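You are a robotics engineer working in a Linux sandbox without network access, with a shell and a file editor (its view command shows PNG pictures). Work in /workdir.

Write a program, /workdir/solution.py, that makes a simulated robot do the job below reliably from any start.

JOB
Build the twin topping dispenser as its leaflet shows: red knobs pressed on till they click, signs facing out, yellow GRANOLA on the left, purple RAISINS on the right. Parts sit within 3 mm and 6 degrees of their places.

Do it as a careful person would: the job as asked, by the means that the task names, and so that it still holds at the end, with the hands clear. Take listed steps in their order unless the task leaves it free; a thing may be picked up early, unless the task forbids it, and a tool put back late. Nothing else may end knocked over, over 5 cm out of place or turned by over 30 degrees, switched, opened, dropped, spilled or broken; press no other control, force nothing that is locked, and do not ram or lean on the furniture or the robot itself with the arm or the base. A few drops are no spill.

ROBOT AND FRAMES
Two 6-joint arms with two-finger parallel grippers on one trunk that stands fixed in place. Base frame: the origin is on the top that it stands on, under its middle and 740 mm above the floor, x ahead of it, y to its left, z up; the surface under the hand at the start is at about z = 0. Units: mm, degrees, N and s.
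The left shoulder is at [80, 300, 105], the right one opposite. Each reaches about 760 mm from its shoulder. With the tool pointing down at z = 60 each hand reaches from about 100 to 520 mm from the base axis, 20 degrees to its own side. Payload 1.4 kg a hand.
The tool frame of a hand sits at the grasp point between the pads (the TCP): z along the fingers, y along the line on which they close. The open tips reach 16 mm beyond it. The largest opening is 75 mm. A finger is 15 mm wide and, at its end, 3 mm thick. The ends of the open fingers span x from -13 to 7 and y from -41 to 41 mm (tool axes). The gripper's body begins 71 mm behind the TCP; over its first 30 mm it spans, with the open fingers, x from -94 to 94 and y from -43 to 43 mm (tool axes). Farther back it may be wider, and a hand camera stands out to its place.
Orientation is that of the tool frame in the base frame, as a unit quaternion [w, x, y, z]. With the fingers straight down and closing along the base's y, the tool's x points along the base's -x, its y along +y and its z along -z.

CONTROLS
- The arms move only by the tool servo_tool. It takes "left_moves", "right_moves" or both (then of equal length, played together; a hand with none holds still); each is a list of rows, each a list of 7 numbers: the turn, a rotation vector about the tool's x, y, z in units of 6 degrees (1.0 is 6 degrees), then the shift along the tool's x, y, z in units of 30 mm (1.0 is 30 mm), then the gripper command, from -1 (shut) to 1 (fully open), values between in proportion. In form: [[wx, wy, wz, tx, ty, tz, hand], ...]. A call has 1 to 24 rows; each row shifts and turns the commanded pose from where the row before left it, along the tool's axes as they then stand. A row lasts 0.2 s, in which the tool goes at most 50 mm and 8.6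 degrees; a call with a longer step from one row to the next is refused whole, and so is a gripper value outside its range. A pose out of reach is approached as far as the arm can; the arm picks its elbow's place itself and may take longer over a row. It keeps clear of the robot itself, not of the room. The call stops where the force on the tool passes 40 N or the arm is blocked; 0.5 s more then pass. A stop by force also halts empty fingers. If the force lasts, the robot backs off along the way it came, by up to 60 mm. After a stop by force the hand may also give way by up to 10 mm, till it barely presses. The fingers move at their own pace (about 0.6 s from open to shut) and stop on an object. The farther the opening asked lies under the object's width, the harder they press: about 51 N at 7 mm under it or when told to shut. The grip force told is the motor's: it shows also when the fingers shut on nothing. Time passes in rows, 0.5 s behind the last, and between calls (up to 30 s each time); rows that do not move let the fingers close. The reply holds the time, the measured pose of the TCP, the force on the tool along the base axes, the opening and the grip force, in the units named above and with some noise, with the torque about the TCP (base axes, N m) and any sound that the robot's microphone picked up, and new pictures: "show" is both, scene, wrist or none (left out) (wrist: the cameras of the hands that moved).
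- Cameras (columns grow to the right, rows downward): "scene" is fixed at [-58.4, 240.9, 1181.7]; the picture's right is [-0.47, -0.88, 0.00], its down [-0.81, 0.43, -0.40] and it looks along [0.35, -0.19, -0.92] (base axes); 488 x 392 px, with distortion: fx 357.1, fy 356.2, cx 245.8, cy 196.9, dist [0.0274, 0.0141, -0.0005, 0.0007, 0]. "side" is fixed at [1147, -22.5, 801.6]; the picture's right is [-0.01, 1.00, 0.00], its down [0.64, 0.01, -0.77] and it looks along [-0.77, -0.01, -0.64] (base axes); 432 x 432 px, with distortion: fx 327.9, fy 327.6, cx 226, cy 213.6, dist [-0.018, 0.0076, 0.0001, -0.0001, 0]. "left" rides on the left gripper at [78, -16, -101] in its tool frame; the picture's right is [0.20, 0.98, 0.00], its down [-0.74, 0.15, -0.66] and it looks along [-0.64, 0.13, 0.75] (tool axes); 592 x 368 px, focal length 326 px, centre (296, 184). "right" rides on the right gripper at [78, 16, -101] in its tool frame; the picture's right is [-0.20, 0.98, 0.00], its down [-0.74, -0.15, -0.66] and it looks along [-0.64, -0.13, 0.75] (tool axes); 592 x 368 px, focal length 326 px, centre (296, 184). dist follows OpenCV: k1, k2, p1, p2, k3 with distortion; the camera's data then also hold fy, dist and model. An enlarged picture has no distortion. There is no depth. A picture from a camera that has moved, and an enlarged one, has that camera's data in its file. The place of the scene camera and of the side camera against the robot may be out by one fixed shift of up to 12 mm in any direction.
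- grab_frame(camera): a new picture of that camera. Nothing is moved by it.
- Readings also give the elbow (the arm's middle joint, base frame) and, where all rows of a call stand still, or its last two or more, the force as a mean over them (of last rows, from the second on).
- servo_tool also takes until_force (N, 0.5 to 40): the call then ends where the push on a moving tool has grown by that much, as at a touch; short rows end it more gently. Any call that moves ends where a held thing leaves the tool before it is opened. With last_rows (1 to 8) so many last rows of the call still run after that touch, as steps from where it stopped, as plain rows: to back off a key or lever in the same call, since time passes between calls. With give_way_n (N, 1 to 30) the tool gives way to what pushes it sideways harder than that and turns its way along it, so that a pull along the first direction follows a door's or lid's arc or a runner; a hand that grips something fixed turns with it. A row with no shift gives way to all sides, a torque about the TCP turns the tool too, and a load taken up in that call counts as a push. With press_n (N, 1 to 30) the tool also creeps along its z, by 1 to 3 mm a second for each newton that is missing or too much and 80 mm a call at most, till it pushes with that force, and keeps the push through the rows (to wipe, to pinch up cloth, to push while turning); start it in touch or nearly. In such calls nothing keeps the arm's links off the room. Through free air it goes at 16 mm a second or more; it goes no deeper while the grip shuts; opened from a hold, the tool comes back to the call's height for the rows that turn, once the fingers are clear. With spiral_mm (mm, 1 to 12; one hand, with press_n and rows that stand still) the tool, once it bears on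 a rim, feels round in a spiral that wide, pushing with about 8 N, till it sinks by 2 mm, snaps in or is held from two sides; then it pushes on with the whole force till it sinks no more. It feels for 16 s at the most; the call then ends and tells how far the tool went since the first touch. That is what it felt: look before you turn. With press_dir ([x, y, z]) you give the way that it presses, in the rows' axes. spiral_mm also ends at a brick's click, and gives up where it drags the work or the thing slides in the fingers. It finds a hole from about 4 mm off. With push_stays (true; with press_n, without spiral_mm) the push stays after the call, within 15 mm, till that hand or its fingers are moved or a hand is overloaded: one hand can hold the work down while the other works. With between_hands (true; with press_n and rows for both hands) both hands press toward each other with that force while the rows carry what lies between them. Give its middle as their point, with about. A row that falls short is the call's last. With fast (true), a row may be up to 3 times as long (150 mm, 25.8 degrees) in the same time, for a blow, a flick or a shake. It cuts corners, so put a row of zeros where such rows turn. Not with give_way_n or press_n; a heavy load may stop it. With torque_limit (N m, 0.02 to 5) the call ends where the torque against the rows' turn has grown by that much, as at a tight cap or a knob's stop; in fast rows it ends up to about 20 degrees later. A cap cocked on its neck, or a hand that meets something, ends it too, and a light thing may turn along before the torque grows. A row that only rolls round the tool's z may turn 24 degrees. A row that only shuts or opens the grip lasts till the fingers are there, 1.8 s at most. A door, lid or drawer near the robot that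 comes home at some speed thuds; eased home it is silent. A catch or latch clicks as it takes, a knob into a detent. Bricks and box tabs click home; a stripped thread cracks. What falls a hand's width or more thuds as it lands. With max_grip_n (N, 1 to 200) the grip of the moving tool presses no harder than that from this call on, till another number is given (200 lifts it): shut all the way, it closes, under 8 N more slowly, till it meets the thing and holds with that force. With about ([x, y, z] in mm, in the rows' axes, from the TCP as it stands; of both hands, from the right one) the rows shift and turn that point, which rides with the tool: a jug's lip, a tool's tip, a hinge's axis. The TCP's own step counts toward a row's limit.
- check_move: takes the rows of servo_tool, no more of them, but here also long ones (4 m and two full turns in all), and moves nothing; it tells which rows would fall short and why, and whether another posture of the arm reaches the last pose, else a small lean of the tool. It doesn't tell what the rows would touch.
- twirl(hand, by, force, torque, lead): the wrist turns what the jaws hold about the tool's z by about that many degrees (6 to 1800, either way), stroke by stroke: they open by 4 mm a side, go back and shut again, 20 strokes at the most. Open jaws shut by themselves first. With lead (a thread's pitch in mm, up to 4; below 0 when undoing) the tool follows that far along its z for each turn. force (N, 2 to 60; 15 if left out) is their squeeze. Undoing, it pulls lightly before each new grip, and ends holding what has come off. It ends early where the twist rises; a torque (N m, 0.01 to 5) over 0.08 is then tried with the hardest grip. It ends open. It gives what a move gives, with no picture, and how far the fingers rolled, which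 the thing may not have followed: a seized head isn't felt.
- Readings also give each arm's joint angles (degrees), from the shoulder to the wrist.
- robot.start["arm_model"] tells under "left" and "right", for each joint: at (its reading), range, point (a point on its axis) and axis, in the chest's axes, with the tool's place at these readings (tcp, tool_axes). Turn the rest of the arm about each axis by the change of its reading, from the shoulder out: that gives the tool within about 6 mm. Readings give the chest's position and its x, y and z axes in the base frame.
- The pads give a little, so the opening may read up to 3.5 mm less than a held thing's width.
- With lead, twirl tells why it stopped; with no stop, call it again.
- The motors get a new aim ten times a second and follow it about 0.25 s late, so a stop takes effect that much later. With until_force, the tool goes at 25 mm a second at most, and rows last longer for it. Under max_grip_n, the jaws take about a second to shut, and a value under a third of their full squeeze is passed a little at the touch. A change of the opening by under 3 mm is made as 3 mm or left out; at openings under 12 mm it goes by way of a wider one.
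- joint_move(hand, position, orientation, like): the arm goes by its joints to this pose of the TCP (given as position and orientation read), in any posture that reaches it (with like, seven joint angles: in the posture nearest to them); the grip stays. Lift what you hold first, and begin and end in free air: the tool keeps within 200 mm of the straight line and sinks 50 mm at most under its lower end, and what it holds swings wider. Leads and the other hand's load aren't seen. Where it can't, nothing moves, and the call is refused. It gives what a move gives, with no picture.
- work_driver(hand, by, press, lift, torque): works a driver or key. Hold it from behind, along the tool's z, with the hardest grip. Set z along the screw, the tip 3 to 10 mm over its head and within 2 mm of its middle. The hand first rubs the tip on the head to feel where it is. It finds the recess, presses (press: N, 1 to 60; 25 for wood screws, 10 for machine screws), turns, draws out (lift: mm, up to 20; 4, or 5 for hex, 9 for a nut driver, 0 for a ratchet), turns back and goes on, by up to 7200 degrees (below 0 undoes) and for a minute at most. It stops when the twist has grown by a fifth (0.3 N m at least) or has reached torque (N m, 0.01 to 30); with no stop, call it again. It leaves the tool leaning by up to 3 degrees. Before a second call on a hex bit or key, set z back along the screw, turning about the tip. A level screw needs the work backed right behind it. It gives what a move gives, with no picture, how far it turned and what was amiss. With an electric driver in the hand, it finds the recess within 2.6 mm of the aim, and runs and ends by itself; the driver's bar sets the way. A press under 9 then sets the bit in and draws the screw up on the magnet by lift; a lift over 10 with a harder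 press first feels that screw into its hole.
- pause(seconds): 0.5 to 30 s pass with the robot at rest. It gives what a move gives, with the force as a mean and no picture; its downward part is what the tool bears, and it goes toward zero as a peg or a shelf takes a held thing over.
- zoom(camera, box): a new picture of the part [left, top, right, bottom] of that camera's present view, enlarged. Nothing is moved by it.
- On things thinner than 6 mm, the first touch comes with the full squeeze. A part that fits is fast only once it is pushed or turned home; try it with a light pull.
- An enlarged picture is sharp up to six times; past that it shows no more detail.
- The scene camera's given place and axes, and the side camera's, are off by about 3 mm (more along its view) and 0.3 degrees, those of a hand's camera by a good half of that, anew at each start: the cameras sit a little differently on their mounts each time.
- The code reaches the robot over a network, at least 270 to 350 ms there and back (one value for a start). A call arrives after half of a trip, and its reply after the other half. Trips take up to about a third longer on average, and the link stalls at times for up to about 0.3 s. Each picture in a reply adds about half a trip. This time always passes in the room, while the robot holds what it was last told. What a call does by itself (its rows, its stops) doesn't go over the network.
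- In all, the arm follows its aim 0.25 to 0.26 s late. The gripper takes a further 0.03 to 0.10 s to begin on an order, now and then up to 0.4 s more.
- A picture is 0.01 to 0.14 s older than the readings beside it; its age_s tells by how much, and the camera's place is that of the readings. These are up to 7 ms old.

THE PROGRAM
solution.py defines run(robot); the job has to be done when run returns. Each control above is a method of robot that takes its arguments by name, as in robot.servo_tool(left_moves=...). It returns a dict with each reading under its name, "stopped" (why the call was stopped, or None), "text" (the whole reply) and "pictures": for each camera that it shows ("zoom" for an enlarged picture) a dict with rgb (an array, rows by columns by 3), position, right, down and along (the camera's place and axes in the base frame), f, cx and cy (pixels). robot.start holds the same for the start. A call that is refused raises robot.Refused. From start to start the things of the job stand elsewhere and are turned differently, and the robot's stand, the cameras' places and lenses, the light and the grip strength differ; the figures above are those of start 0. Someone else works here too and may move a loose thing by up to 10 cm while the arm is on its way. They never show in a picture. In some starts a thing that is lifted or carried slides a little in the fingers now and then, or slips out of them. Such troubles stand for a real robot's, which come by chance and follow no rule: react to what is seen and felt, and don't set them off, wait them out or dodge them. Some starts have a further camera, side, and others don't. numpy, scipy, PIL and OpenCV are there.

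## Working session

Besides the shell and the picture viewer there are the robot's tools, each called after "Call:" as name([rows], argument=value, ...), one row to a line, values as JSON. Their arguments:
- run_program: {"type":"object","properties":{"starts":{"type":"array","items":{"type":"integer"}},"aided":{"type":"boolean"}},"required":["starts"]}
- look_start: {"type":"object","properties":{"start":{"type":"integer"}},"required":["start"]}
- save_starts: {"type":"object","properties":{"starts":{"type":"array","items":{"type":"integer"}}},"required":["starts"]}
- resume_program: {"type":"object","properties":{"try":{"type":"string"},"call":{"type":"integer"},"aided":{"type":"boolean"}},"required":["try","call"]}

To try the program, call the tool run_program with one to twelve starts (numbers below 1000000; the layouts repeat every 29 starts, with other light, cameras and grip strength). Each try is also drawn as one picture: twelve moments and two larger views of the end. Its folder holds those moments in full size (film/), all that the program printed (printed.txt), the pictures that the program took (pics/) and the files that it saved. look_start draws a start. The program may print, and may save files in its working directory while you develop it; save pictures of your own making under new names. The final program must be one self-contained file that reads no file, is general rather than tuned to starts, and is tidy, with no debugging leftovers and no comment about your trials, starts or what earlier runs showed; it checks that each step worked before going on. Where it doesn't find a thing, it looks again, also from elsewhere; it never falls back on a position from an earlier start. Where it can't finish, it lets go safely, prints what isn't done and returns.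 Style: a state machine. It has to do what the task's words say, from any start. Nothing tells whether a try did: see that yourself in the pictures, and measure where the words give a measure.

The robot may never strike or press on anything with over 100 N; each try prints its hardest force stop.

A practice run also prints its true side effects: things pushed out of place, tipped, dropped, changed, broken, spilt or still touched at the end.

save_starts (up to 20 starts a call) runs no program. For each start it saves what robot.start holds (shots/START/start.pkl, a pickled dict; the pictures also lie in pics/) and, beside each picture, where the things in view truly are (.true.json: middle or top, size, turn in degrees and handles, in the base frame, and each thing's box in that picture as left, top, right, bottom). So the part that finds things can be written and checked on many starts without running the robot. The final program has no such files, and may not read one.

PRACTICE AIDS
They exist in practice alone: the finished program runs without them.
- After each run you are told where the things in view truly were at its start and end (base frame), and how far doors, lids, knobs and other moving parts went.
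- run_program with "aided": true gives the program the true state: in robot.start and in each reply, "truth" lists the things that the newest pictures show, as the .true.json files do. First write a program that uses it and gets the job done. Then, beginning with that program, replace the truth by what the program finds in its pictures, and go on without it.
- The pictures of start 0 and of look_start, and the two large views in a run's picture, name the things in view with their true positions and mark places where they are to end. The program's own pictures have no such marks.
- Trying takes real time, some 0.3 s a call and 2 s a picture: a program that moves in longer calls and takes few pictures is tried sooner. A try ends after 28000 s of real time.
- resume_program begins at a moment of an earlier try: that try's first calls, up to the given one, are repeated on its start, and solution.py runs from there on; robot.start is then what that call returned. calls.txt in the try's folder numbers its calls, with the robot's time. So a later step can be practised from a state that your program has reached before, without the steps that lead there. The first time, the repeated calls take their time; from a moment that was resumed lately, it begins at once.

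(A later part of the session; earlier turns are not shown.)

```bash
cd /workdir && wc -l src/*.py && ls runs | tail -15 && cat tools/mk.sh
```

```text
   125 src/a_base.py
   168 src/b_shape.py
   134 src/c_models.py
   346 src/d_vision.py
   229 src/e_arm.py
   223 src/f_rig.py
   157 src/g_kinds.py
   499 src/h_plan.py
   311 src/i_sight.py
   712 src/j_job.py
  2904 total
031_start33
031_start36
031_start38
031_start41
031_start46
031_start49
031_start54
032_start33
032_start36
032_start38
032_start46
032_start49
032_start54
033_start33
034_start33
#!/bin/bash
# dev build: tools/mk.sh "conf dict" [experiment.py]
cd /workdir; echo "${1:-{\}}" > tools/conf.txt; cat src/[a-y]_*.py tools/dev.py tools/harness.py $2 > solution.py; python -m py_compile solution.py
```

```bash
cd /workdir && cat src/j_job.py
```

```text
# ---------------------------------------------------------------- the job

ASIDE = np.array([135.0, 12, 35, 10, 0, 0])
HOME = np.array([60.0, -15, 68, 55, 0, 0])
CRAMPED, PATIENCE, MISHAPS = 14.0, 160, 16
LETTERED, BLOCKED = 2.2, 7.0
WALLWARD = 2.5 * Y
SWAY = 7 * turns(Z, 8)[:, :2, 0]
PROBES = ((0, 0), (0, 0), (1.1, 0.6), (-1.1, -0.6), (-1.1, 1.1), (1.1, -1.1), (2, 0), (-2, 0), (0, 2), (0, -2))


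def outward(arm, q):
    return q * (SIDE[arm.name], 1, 1, 1, 1, 1)


class Job:
    """The state machine: each state does one step, checks it and gives the state that comes next."""

    def __init__(self, robot):
        self.rig = Rig(robot)
        self.bench = Bench(self.rig)
        self.sight = Sight(self.bench)
        self.arms = list(self.rig.arms.values())
        self.state, self.move, self.station, self.hold = self.wake, None, None, None
        self.calibrated, self.stage, self.probes, self.most, self.idle, self.mishaps, self.fumbles = False, 0, 0, 0, 0, 0, 0
        self.blind_spots, self.reviews, self.presses, self.misreads, self.snaps = [], 0, 0, 0, np.inf

    def step(self):
        placed = sum(t.station is not None for t in self.bench.things) if self.state == self.choose else 0
        if placed > self.most:
            self.most, self.idle, self.mishaps, self.bench.taboo = placed, 0, 0, []
        self.idle += 1
        if self.idle > PATIENCE or self.mishaps > MISHAPS:
            self.state = self.give_up
        try:
            self.state = self.state()
        except Exception as setback:
            self.note(setback)
            self.state = self.recover

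    def note(self, setback):
        print(f"{self.state.__name__}: {setback}")
        self.trouble, self.mishaps, self.fumbles = setback, self.mishaps + 1, self.fumbles + 1
        if not isinstance(setback, Lost) and self.state in (self.approach, self.grasp, self.carry, self.set_down, self.line_up,
                                                            self.insert, self.withdraw, self.shove):
            self.bench.taboo.append((self.move.arm, self.move.arm.goal))

    @property
    def carrier(self):
        return next((arm for arm in self.arms if arm.load is not None), None)

    # -------- ways of moving

    def other(self, arm):
        return self.rig.arms[OTHER[arm.name]]

    def make_way(self, arm, postures):
        """Send the other arm home if it stands where this one has to go."""
        other = self.other(arm)
        balls = arm.balls(np.array(postures), WIDEST).reshape(-1, 4)
        for retreat in (HOME, ASIDE):
            if ball_gaps(balls, other.balls(other.q, other.gap)).min() < 55:
                self.travel(other, outward(other, retreat))

    def set_opening(self, arm, opening):
        """Have the fingers go to an opening with the next move, leaving a tight spot first."""
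        before, room = arm.opening, ROOMY
        for arm.opening in np.linspace(before, opening, 5)[1:]:
            room = min(room, self.bench.room(arm, arm.goal[None])[0])
        if opening != before and room < 8:
            arm.opening = before
            self.travel(arm, lifted(arm.goal, VIA_POSTURES[1], 1))
        arm.opening = float(opening)

    def route(self, arm, goal):
        try:
            return self.bench.route(arm, goal)
        except Setback:
            other = self.other(arm)
            self.rig.move({other: self.bench.route(other, outward(other, HOME))})
            return self.bench.route(arm, goal)

    def travel(self, arm, goal):
        self.rig.move({arm: self.route(arm, goal)})

    def posture(self, arm, tool):
        q = arm.solve(tool)
        if leeway(q) < 0:
            raise Setback(f"the {arm.name} arm doesn't reach")
        return q

    def arrive(self, arm, tool, check):
        """Travel to a pose, stopping a hand's width short of it to check that nothing has moved."""
        path = np.vstack([arm.goal, paced(arm, [arm.goal, *self.route(arm, self.posture(arm, tool))], 10)])
        left = np.linalg.norm(arm.frames(path)[:, 6, :3, 3] - tool[:3, 3], axis=1)
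        stop = max(np.flatnonzero(left > 110), default=0)
        if stop:
            self.rig.move({arm: path[1:stop + 1]})
            self.rig.settle(arm, 3, 1)
        before = {t: t.pose for t in self.bench.things if t is not arm.load}
        check()
        if any(apart(pose, t.pose)[0] > 8 or apart(pose, t.pose)[1] > 10 for t, pose in before.items()):
            return False
        self.rig.move({arm: path[stop + 1:]}, 18)
        return True

    def watch(self, arm, postures, points):
        """Let the other arm look at the points from across this arm's own line of sight."""
        other = self.other(arm)
        own_line = unit((arm.frames(postures[-1])[6] @ arm.camera.local)[:3, 3] - points.mean(0))
        q = self.bench.vantage(other, points, 220, 720,
                               lambda lines: -2 * (lines @ own_line) ** 2 - 1.5 * np.abs(lines[:, 2] - 0.35), postures)[1]
        if norm(q - other.goal) > 0.1:
            self.travel(other, q)
        self.make_way(arm, postures)

    def face(self, points, near, far, liking):
        """Bring the camera of whichever free arm does it best before the points. Gives that arm."""
        options = [(*self.bench.vantage(arm, points, near, far, liking), arm) for arm in self.arms if arm.load is None]
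        cost, q, arm = min(options, key=lambda option: option[0])
        if np.isfinite(cost):
            self.set_opening(arm, WIDEST)
            self.travel(arm, q)
        return arm

    # -------- finding the parts

    def wake(self):
        self.rig.move({arm: [lifted(arm.q, VIA_POSTURES[0], 1), outward(arm, HOME), outward(arm, ASIDE)] for arm in self.arms})
        return self.survey

    def survey(self):
        """With the arms out of the way, find the things that are new or no longer where they were."""
        for arm in self.arms:
            goal = outward(arm, ASIDE if arm.load is None else HOME)
            if norm(arm.goal - goal) > 1:
                self.travel(arm, goal)
        points = table_points(40)
        view = self.sight.overview = self.rig.panorama("scene", np.vstack([points, points[points[:, 0] > 500] + 260 * Z]), 0.8)
        if self.bench.things:
            fit = self.sight.fit([view])
            fit.undo()
            for thing in fit.things[:]:
                least = 0.3 if thing.kind.holds or thing.kind.name == "stand" else PRESENT
                if thing.parent is None and fit.seen[thing] > 12 and fit.support[thing] < least * thing.kind.clarity:
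                    self.sight.forget(thing)
        self.sight.find(view)
        self.sight.fit([view]).accept()
        self.sight.chart()
        hidden = points[~view.shows(points + 15 * Z) & (ball_gaps(np.c_[points, np.full(len(points), 25)], FURNITURE) > 0)]
        near = hidden[np.argsort(np.linalg.norm(hidden - (250, 0, 0), axis=1))]
        self.blind_spots = [t.middle * (1, 1, 0) for t in self.bench.lost] + list(near[:len(near) // 2]) + list(table_points(230))
        if self.carrier and not self.carrier.load.carried:
            self.carrier.load = None
        if not self.calibrated:
            return self.calibrate
        if self.carrier:
            return self.carry if self.carrier.load in self.bench.things and self.fumbles < 3 else self.lay_aside
        return self.choose

    def search(self):
        """Look for what is missing from close by: where it was, where the scene camera is blind, and then all over."""
        if not self.blind_spots:
            raise Setback(f"no {' and no '.join(self.sight.missing())} is to be seen")
        spot = self.blind_spots.pop(0)
        arm = self.face(spot + 45 * COMPASS + 15 * Z, 260, 480, lambda lines: 2 * lines[:, 2])
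        view = self.rig.view(arm.name)
        self.sight.accept(self.sight.fit([view]))
        self.sight.find(view)
        self.sight.chart()
        spots = np.reshape(self.blind_spots, (-1, 3))
        seen = [k for k in unhidden(view, spots + 15 * Z, self.sight.hiders()) if norm(spots[k] - spot) < 130]
        self.blind_spots = list(np.delete(spots, seen, 0))
        return self.choose

    def confirm(self):
        """Look from close by at a thing that so far was only seen from afar."""
        thing = next(t for t in self.bench.things if not t.proven)
        if thing.station is not None:
            return self.examine(thing, np.zeros(3))
        arm = self.face(apply(thing.pose, thing.shape.skin), 150 + thing.shape.radius, 320 + 2 * thing.shape.radius,
                        lambda lines: -2 * np.abs(lines[:, 2] - 0.7))
        if thing.fell:
            self.sight.reconsider(self.rig.view(arm.name), thing)
        self.sight.look(thing, arm)
        if not self.sight.convinces(thing):
            raise Lost(thing)
        thing.proven = True
        return self.choose

    def read_signs(self):
        """Tell the lettered face of each sign from the plain one."""
        sign = next(t for t in self.bench.things if t.unread)
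        face = apply(sign.pose, np.array([(x, y, z) for x in (-18, 0, 18) for y in (-3, 3) for z in (16, 30)], float))
        arm = self.face(face, 130, 360, lambda lines: 8 * np.minimum(np.abs(lines @ sign.pose[:3, 1]), 0.65))
        self.sight.look(sign, arm)
        side, streaks = self.sight.lettering(arm.name, sign)
        if streaks is None:
            self.misreads += 1
            if self.misreads < 4:
                return self.choose
            print(f"the {sign.kind.name} sign can't be read; its face toward the robot is taken for the front")
            side, streaks = -np.sign(sign.pose[:3, 1] @ (X - Z)), np.inf
        if (streaks > LETTERED) == (side > 0):
            sign.pose = sign.pose @ HALF_TURN
        sign.unread, self.misreads = False, 0
        return self.choose

    def calibrate(self):
        """Each arm learns where its hand truly is by looking at the things from postures that differ widely."""
        votes = {thing: np.zeros(len(thing.kind.looks)) for thing in self.bench.things if len(thing.kind.looks) > 1}
        for arm in self.arms:
            near = sorted(self.bench.things, key=lambda t: norm(t.middle - arm.shoulder[:3, 3] - 250 * X))[:8]
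            point, done = np.mean([t.middle for t in near], axis=0), []
            postures, eyes = self.bench.viewpoints(arm, point, 300, 600)
            postures = postures[(eyes[:, 2] > 230) & (np.abs(postures[:, 0]) < 100)][:400]
            postures = postures[(self.bench.room(arm, postures) > 35) & (arm.balls(postures, WIDEST)[:, :-LINK_COUNT, 2].min(1) > 150)]
            for _ in range(8):
                spread = [np.linalg.norm(postures - q, axis=1) for q in done] or [-np.linalg.norm(postures - lifted(postures, VIA_POSTURES[0], 1) * (1, 1, 1, 1, 0, 0), axis=1)]
                best = np.argmax(np.min(spread, axis=0))
                self.travel(arm, postures[best])
                view = self.rig.view(arm.name)
                fit = self.sight.fit([view])
                if sum(fit.support[t] * fit.seen[t] for t in fit.things) > 0.3 * sum(fit.seen.values()) + 20:
                    self.sight.accept(fit)
                    done.append(postures[best])
                    self.sight.find(view)
                    for thing in votes:
                        votes[thing] += self.sight.audit(view, thing) if fit.seen[thing] > 15 else 0
                else:
                    fit.undo()
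                postures = np.delete(postures, best, 0)
                if len(done) == 4:
                    break
            self.travel(arm, outward(arm, HOME))
        for camera in self.rig.fixed:
            view = self.rig.view(camera, self.sight.middles() + 60 * Z)
            self.sight.fit([view]).accept()
        for thing, vote in votes.items():
            if vote.max() > 1.1 * vote[0] + 5:
                thing.pose = thing.pose @ thing.kind.looks[vote.argmax()]
                self.sight.unsettle(thing)
        self.sight.chart()
        self.calibrated = True
        return self.choose

    # -------- bringing a part

    def open_seats(self):
        """The kinds and stations of the first step that isn't done."""
        for step in STEPS:
            seats = [(name, k) for k, name in enumerate(step) if not any(t.station == k for t in self.bench.all(name))]
            if seats:
                return seats
        return []

    def choose(self):
        self.bench.busy, self.fumbles = np.zeros((0, 3)), 0
        for thing in self.bench.things if self.bench.all("stand") else []:
            if thing.station is not None and thing.kind.name in ("pan", *BASES) and not self.sits(thing):
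                return self.plan_shove(thing) if thing.kind.name == "pan" else self.examine(thing, np.zeros(3))
        seats = self.open_seats()
        if not seats and "stand" not in self.sight.missing():
            return self.review
        needed = {"stand", *(name for name, _ in seats)} if not self.blind_spots else {*STOCK} - {"leaflet", "rack"}
        if needed & {*self.sight.missing()}:
            return self.search
        if not all(t.proven for t in self.bench.things):
            return self.confirm
        if seats[0][0] in SIGNS and any(t.unread for t in self.bench.things):
            return self.read_signs
        rescue = seats == [("hopper", 0), ("hopper", 1)] and plan_rescue(self.bench)
        if rescue:
            self.move, self.station = rescue, None
            return self.approach if self.permitted(taking=True) else self.choose
        moves = {(thing, station): plan_move(self.bench, thing, station)
                 for name, station in seats for thing in self.bench.all(name) if thing.station is None}

        def total(pair, foresee=False):
            """The cost of this move and of the one that is then left, for which the first part may be in the way."""
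            later = [(t, s) for t, s in moves if t is not pair[0] and s != pair[1]]
            with self.bench.supposing(*pair):
                costs = [(plan_move(self.bench, *other) if foresee else moves[other]).cost for other in later]
            return min(moves[pair].cost, 999) + 0.99 * min(costs + [99]) - 0.5 * pair[0].relays * (len(moves) > 1)

        totals = {}
        for pair in sorted(moves, key=total):
            if total(pair) < min(totals.values(), default=np.inf) - 2:
                totals[pair] = total(pair, foresee=True)
        thing, self.station = min(totals, key=totals.get)
        self.move = moves[thing, self.station]
        return self.begin(lambda: plan_move(self.bench, thing, self.station), self.approach, self.choose)

    def begin(self, plan, onward, again):
        """Go on with the planned move, or first with one that makes room for it."""
        thing = self.move.thing
        if self.move.cost > CRAMPED:
            clearing = plan_clearing(self.bench, plan, self.move.cost, thing, self.station)
            if clearing:
                self.move, self.station, onward = clearing, None, self.approach
< truncated lines 303-399 >
...way) - 3
        elif not self.arrive(arm, self.tool_at(self.move.way[0]), self.check_load):
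            return self.carry
        return self.line_up if seated else self.set_down

    def let_go(self, parent, pose):
        arm, thing, out = self.move.arm, self.move.thing, self.move.target.out
        arm.load, thing.station, self.snaps = None, self.move.target.station, np.inf
        thing.ride_on(parent, pose)
        self.sight.unsettle(thing)
        self.rig.grip(arm, spare(self.move.width, True))
        tool = arm.frames(arm.goal)[6]
        self.rig.line(arm, moved(tool, STAND_OFF * backward(tool, out)))

    def set_down(self):
        arm, thing = self.move.arm, self.move.thing
        self.rig.settle(arm, 1.5, 2)
        self.check_load()
        self.rig.line(arm, self.tool_at(np.zeros(3)))
        self.rig.settle(arm, 1.0, 1)
        pose = self.place(np.zeros(3))
        thing.relays, thing.tumbled = thing.relays + 1, thing.tumbled and pose[2, 2] < 0.9
        self.let_go(None, moved(pose, (thing.pose - pose)[:3, 3] * (1, 1, 0)))
        self.sight.look(thing, arm)
        return self.choose

    def lose(self, arm):
        thing, arm.load = arm.load, None
        thing.ride_on(None, thing.pose)
        self.sight.forget(thing)

    def lay_aside(self):
        """Put down a part that can't be put in as it is held, and find it anew."""
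        arm = self.carrier
        tool = plan_drop(self.bench, arm)
        self.travel(arm, self.posture(arm, moved(tool, STAND_OFF * Z)))
        self.rig.line(arm, tool)
        self.lose(arm)
        self.rig.grip(arm, spare(arm.gap))
        self.rig.line(arm, moved(tool, STAND_OFF * backward(tool)))
        return self.survey

    # -------- putting it in

    def miss(self, offset):
        """How far the leading end of the carried part is off an offset of its way, as a share of its play."""
        thing = self.move.thing
        place = thing.kind.twin(self.place(offset), thing.pose)
        error = apply(thing.pose, thing.kind.lead) - apply(place, thing.kind.lead)
        error = np.abs(error @ self.bench.stand.pose[:3, :3]).max(0)
        return max((error / thing.kind.play).max(), apart(thing.pose, place)[1] / 3)

    def shortfall(self, offset):
        return (self.move.thing.pose - self.place(offset))[:3, 3] @ self.move.target.out

    def line_up(self):
        """Go to the next point of the way and correct by sight, most closely at the last one before the seat."""
        arm, thing, way = self.move.arm, self.move.thing, self.move.way
        last, offset = self.stage == len(way) - 3, way[self.stage]
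        if last:
            offset = offset + self.aside()
        for within in (0.55, 0.65, 0.75, 0.85, 1.0, 1.5) if last else (3, 3, 3, 4):
            self.rig.line(arm, self.tool_at(offset))
            if arm.stray() > BLOCKED and self.stage:
                return self.withdraw
            self.rig.settle(arm, within * min(thing.kind.play), 2)
            self.check_load(afar=True)
            self.check_base()
            if self.miss(offset) < within:
                self.stage += not last
                return self.insert if last else self.line_up
        raise Setback(f"the {thing.kind.name} doesn't come into line")

    def check_base(self, nudged=False):
        """Make sure that the part on which the carried one is to sit is still in its own seat."""
        base = self.bench.base_of(self.move.thing.kind, self.station)
        if base and base.kind.name in BASES and (nudged or not base.proven):
            base.pose = base.kind.twin(self.bench.seat(base.kind, base.station), base.pose)
            self.sight.unsettle(base)
            self.sight.look(base, self.move.arm, afar=True)
            base.proven = True
            if not nudged and not self.sits(base):
                raise Setback(f"the {base.kind.name} seems out of its seat")

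    def aside(self):
        """After a miss, the part is tried a little off the line that the pictures give."""
        u, v = PROBES[self.probes]
        name = self.move.thing.kind.name
        return u * (0.8 if name in SIGNS else 1) * X + v * (Z if name == "knob" else 0.5 * Y if name in SIGNS else Y)

    def insert(self):
        """Go just inside the base part, and on if nothing holds the part back. A sign slides down the hopper's wall."""
        arm, name, way = self.move.arm, self.move.thing.kind.name, self.move.way
        inside = way[-2] + self.aside()
        if name in SIGNS:
            inside = inside + WALLWARD * min(1 + self.probes, 2)
            self.rig.line(arm, self.tool_at(inside + way[-3] - way[-2]), 6)
        self.rig.line(arm, self.tool_at(inside), 6)
        self.rig.settle(arm, 1.2, 1)
        if name in SIGNS:
            self.check_base(nudged=True)
        elif self.shortfall(inside) > 1.8:
            self.check_load(afar=True)
        if self.shortfall(inside) > 2.8:
            return self.withdraw
        self.rig.line(arm, self.tool_at(way[-1]), 6)
        self.rig.settle(arm, 1.2, 3 if name in ("pan", "knob") else int(name not in SIGNS))
        return self.brace if name == "knob" else self.release

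    def brace(self):
        """Hold the stand down with the free hand, if that gets there."""
        arm, other = self.move.arm, self.other(self.move.arm)
        lead = arm.bend(arm.goal, self.move.thing.middle) @ self.bench.stand.pose[:3, :3] @ THRUST
        busy = arm.balls(arm.goal + np.outer((0, 18, 36), lead), arm.gap).reshape(-1, 4)
        self.set_opening(other, 0)
        self.hold = None
        for tool, tip, force in itertools.islice(plan_brace(self.bench, other, self.station, busy), 4):
            try:
                route = self.bench.route(other, self.posture(other, moved(tool, STAND_OFF * Z)))
            except Setback:
                continue
            if self.rig.allows(other, other.solve(tool[None]), 0):
                self.rig.move({other: route})
                self.rig.settle(other, 2, 1)
                self.sight.look(self.bench.stand, other)
                self.rig.line(other, moved(tool, -2 * Z))
                self.hold = Push(other, tip)
                for share in (0.3, 0.7, 1):
                    self.rig.bear(self.hold, -share * force * Z)
                break
        return self.press

    def press(self):
        """Push the knob harder and harder, swaying the push, till it snaps. The push slants down, which keeps the
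        housing in its seat."""
        arm, knob = self.move.arm, self.move.thing
        push, start = Push(arm, apply(knob.pose, (6 + 5 * self.presses) * Z)), self.shortfall(np.zeros(3))
        thrust = unit(self.bench.stand.pose[:3, :3] @ (THRUST * (1, 1, 1 if self.hold else 1.5)))
        across = unit(cross(thrust, Z))
        sways = [*SWAY / (1 + self.presses) @ [across, cross(across, thrust)], np.zeros(3)]
        with contextlib.suppress(Setback):
            for force in np.arange(6, 43, 2.8):
                if not self.rig.bear(push, force * thrust, sways if force > 18 else ()) or self.rig.snaps > self.snaps \
                        or norm(arm.force) > 33 + self.presses or self.shortfall(np.zeros(3)) < start - 16:
                    break
        self.rig.relax(push)
        if self.hold:
            self.rig.relax(self.hold)
            self.rig.line(self.hold.arm, moved(self.hold.arm.frames(self.hold.rest)[6], STAND_OFF * Z))
        self.sight.unsettle(self.bench.stand)
        if self.rig.snaps > self.snaps:
            return self.leave_knob
        self.presses += 1
        self.check_load(afar=True)
        if self.presses < 3:
            self.rig.line(arm, self.tool_at(self.move.way[-1]), 6)
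            self.rig.settle(arm, 1.2, 3)
            return self.brace
        self.probes = len(PROBES) - 1
        return self.withdraw

    def leave_knob(self):
        """A knob that has snapped is never taken again, for its wheel would come with it."""
        self.sight.look(self.move.thing, self.move.arm, afar=True)
        self.rig.line(self.move.arm, self.tool_at(np.zeros(3)))
        self.let_go(self.bench.stand, self.move.thing.pose)
        return self.choose

    def withdraw(self):
        """Take the part back, to try it a little aside."""
        arm, way = self.move.arm, self.move.way
        if self.shortfall(way[self.stage]) > 2 and self.stage:
            self.stage -= 1
        arm.trim = 0.5 * arm.trim
        self.rig.line(arm, self.tool_at(way[self.stage]))
        if self.move.thing.kind.name in SIGNS:
            self.check_base(nudged=True)
        self.probes += 1
        if self.probes == len(PROBES):
            raise Setback(f"the {self.move.thing.kind.name} doesn't go in")
        return self.line_up

    def release(self):
        thing, stand = self.move.thing, self.bench.stand
        place = moved(self.bench.seat(thing.kind, self.station), stand.pose[:3, :3] @ np.minimum(self.move.way[-1], 0))
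        self.let_go(stand, thing.kind.twin(place, thing.pose))
        return self.inspect

    def sits(self, thing):
        seat = self.bench.seat(thing.kind, thing.station)
        way, angle = apart(thing.kind.twin(thing.pose, seat), seat)
        return way < (6 if thing.kind.name in SIGNS else 2.6) and angle < 4.5 or thing.stuck

    def inspect(self):
        """Look whether the part sits; if that isn't plain, look again from another side."""
        arm, thing = self.move.arm, self.move.thing
        thing.proven = False
        if self.sight.look(thing, arm, afar=True).evidence(thing) < 12 or not self.sits(thing):
            return self.examine(thing, unit(arm.camera.pose[:3, 3] - thing.middle))
        return self.judge(thing)

    def examine(self, thing, own_line):
        arm = self.face(apply(thing.pose, thing.shape.skin), 180, 450,
                        lambda lines: -2 * (lines @ own_line) ** 2 - 1.5 * np.abs(lines[:, 2] - 0.35))
        self.sight.unsettle(thing)
        self.sight.look(thing, arm, afar=True)
        return self.judge(thing)

    def judge(self, thing):
        """A part that doesn't sit is taken up again, but a pan that lies in its rails is pushed home."""
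        seat = self.bench.seat(thing.kind, thing.station)
        error = twist(inv(seat) @ thing.kind.twin(thing.pose, seat))
        thing.proven = True
        if not self.sits(thing):
            if thing.kind.name != "pan" or np.abs(error[[0, 1, 2, 3, 5]]).max() > 2.5:
                thing.station = None
        return self.choose

    def shortness(self, pan):
        return -(inv(self.bench.seat(pan.kind, pan.station)) @ pan.pose)[1, 3]

    def plan_shove(self, pan):
        self.move, self.station = plan_push(self.bench, pan, self.shortness(pan)), pan.station
        return self.begin(lambda: plan_push(self.bench, pan, self.shortness(pan)), self.shove, self.choose)

    def shove(self):
        arm, pan, way = self.move.arm, self.move.thing, self.move.way
        tools = self.way_tools(self.move.hold)
        self.make_way(arm, [self.posture(arm, tools[1])])
        self.set_opening(arm, NARROWEST)
        if not self.arrive(arm, tools[0], lambda: self.sight.look(pan, arm)):
            return self.choose
        self.rig.settle(arm, 1.5, 2)
        self.sight.look(pan, arm)
        for offset in (way[1], way[-1] + 3 * Y):
            self.rig.line(arm, self.place(offset) @ self.move.hold, 6)
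            self.rig.settle(arm, 1.5, 3)
        pan.pose = self.place(np.zeros(3))
        self.sight.unsettle(pan)
        for offset in (way[1], way[0]):
            self.rig.line(arm, self.place(offset) @ self.move.hold)
        return self.inspect

    # -------- setbacks and the end

    def back_off(self, arm):
        """Stop pressing on whatever holds the arm back, and come away from it: back along the trail, or else upward."""
        if arm.load is None and arm.gap > arm.opening + 1:
            arm.opening = float(spare(arm.gap))
        trail, tool = np.array([*arm.trail, arm.q]), arm.frames(arm.q)[6]
        places = arm.reading_at(trail)[:, :3, 3]
        nearest = np.argmin(np.linalg.norm(places[:-1] - places[-1], axis=1)) if arm.trail else 0
        back = trail[nearest::-1]
        way = np.cumsum(np.linalg.norm(np.diff(places[nearest::-1], axis=0, prepend=places[-1:]), axis=1))
        free = self.bench.room(arm, back) > 6
        ways = [back[:np.argmax(np.r_[(way > least) & free | (way > 55 + least), True]) + 1] for least in (15, 45)] \
            + [arm.solve(moved(tool, 40 * out)[None]) for out in (Z, backward(tool))] + [[lifted(arm.q, VIA_POSTURES[1], 0.3)]]
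        for way in [w for w in ways if np.isfinite(w).all()]:
            arm.goal, arm.trim = arm.q, np.zeros(6)
            try:
                self.rig.grip(arm, arm.opening)
                self.rig.move({arm: way}, CREEP, slack=25)
                break
            except Setback as setback:
                print(f"back_off: {setback}")
        arm.jolted = False

    def recover(self):
        arm, carrier = self.move.arm if self.move else None, self.carrier
        if carrier and carrier.gap < 1:
            self.lose(carrier)
        elif carrier and carrier.load.kind.name == "knob" and self.rig.snaps > self.snaps:
            self.let_go(self.bench.stand, self.place(np.zeros(3)))
        elif isinstance(self.trouble, Lost):
            self.sight.forget(self.trouble.thing)
        for each in self.arms:
            each.trim = np.zeros(6)
            if each.jolted or each is arm and self.bench.room(each, each.q[None])[0] < 6:
                self.back_off(each)
        return self.survey

    def review(self):
        """Look over the parts that could have been nudged since they were put in."""
        self.reviews += 1
        for station in range(2):
            parts = [t for t in self.bench.things if t.station == station and t.kind.name in ("pan", "hopper", "cover", *SIGNS)]
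            front = -self.bench.stand.pose[:3, 1]
            arm = self.face(np.vstack([apply(t.pose, t.shape.skin[:12]) for t in parts]), 330, 650,
                            lambda lines: 2 * lines @ unit(front + 0.5 * Z))
            for thing in parts:
                self.sight.look(thing, arm, afar=True)
                if not self.sits(thing) and self.reviews < 3:
                    self.move, self.station = None, station
                    return self.examine(thing, unit(arm.camera.pose[:3, 3] - thing.middle))
        return self.finish

    def give_up(self):
        seats = self.open_seats()
        print(f"not done: {', '.join(name for name, _ in seats)} and the steps that follow" if seats else "not checked to the end")
        for step in [self.lay_aside] * bool(self.carrier) + [self.finish]:
            try:
                step()
            except Exception as setback:
                self.note(setback)

    def finish(self):
        for arm in self.arms:
            self.travel(arm, outward(arm, HOME))


def run(robot):
    job = Job(robot)
    while job.state:
        job.step()
```

```bash
cd /workdir && sed -n 300,402p src/j_job.py
```

```text
            clearing = plan_clearing(self.bench, plan, self.move.cost, thing, self.station)
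            if clearing:
                self.move, self.station, onward = clearing, None, self.approach
        if not np.isfinite(self.move.cost) and thing.parent is self.bench.stand:
            print(f"the {thing.kind.name} may not sit well, and no hand gets at it")
            thing.station, thing.stuck = self.station, True
            return again
        if not np.isfinite(self.move.cost):
            thing.proven, thing.fell = False, True
            raise Setback(f"no hand can bring the {thing.kind.name} to its place")
        return onward if self.permitted(onward == self.approach) else again

    def permitted(self, taking):
        move = self.move
        source = [moved(move.thing.pose, offset) @ move.hold for offset in LIFT[0, [0, -1]]]
        return self.allowed(self.way_tools(move.hold)) and (not taking or self.allowed(source))

    def way_tools(self, hold):
        return [self.place(offset) @ hold for offset in self.move.way]

    def allowed(self, tools):
        """Ask the robot about poses of the hand, and about some around the last; what it refuses is shunned."""
        arm, margin = self.move.arm, max(6 - len(self.bench.taboo) // 2, 0)
        postures = arm.solve(np.array([*tools, *(moved(tools[-1], margin * step) for step in (X, Y, -X, -Y, -Z))]))
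        if self.rig.allows(arm, postures[leeway(postures) > -9], spare(self.move.width)):
            return True
        self.bench.taboo.append((arm, postures[len(tools) - 1]))
        return False

    def approach(self):
        arm, thing = self.move.arm, self.move.thing
        tool = thing.pose @ self.move.hold
        self.make_way(arm, [self.posture(arm, tool)])
        self.set_opening(arm, spare(self.move.width))
        if not self.arrive(arm, moved(tool, STAND_OFF * backward(tool)), lambda: self.sight.look(thing, arm)):
            return self.choose
        self.rig.settle(arm, 2, 1)
        self.sight.look(thing, arm)
        way, angle = apart(tool, thing.pose @ self.move.hold)
        return self.grasp if way < 10 and angle < 10 else self.choose

    def grasp(self):
        arm, thing, hold = self.move.arm, self.move.thing, self.move.hold
        tool = thing.pose @ hold
        self.rig.line(arm, moved(tool, 16 * backward(tool)))
        self.rig.line(arm, tool)
        if arm.lag() > 6:
            raise Setback("the fingers met something")
        self.rig.settle(arm, 1.0, 2)
        self.rig.grip(arm, 0)
        miss = twist(shift(-PAD) @ inv(arm.hand.pose) @ thing.pose @ hold @ shift(PAD)) * (0, 1, 0, 1, 0, 1)
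        gap = arm.gap
        if gap < 0.5 or not -4 < gap + 1.5 - self.move.width < 6.5:
            self.rig.grip(arm, spare(max(gap, self.move.width)))
            raise Setback(f"the fingers shut to {gap} mm")
        self.move.width = max(self.move.width, gap + 1.5)
        arm.load, lift = thing, LIFT[0, 0] if thing.parent is None else self.bench.stand.pose[:3, :3] @ thing.kind.ways[0, -3]
        thing.station, thing.stuck = None, False
        thing.ride_on(arm.hand, arm.hand.pose @ shift(PAD) @ untwist(miss) @ shift(-PAD) @ inv(hold))
        self.sight.unsettle(thing)
        self.rig.line(arm, moved(tool, lift))
        return self.carry

    def check_load(self, afar=False):
        arm = self.carrier
        if abs(arm.gap + 1.5 - self.move.width) > 7:
            raise Lost(arm.load)
        self.sight.look(arm.load, arm, afar)

    def place(self, offset):
        """Where the carried part is to be at an offset of its way."""
        site = self.move.target
        if site.station is None:
            return moved(site.pose @ self.move.twin, offset)
        return moved(self.bench.seat(site.thing.kind, site.station) @ self.move.twin, self.bench.stand.pose[:3, :3] @ offset)

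    def tool_at(self, offset):
        return self.place(offset) @ inv(self.move.thing.local)

    def carry(self):
        arm, thing = self.carrier, self.carrier.load
        self.check_load()
        base = self.bench.base_of(thing.kind, self.station) if thing.kind.base in BASES else None
        if (thing.kind.name, self.station) not in self.open_seats() or base and not self.sits(base):
            self.station = None
        move = plan_move(self.bench, thing, self.station, arm, self.move.width, self.move.cost + 3)
        if not np.isfinite(move.cost):
            return self.lay_aside
        self.move = move
        if not self.allowed(self.way_tools(inv(thing.local))):
            return self.carry
        self.stage, self.probes, self.presses, self.snaps = 0, 0, 0, self.rig.snaps
        postures, seated = [self.posture(arm, self.tool_at(offset)) for offset in self.move.way[:-2]], self.move.target.station is not None
        if seated:
            self.watch(arm, postures, apply(self.place(self.move.way[-3]), thing.shape.skin))
        else:
            self.make_way(arm, postures)
        way, angle = apart(thing.pose, self.place(self.move.way[-3]))
        if seated and way < 15 and angle < 15:
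            self.stage = len(self.move.way) - 3
        elif not self.arrive(arm, self.tool_at(self.move.way[0]), self.check_load):
            return self.carry
        return self.line_up if seated else self.set_down
```

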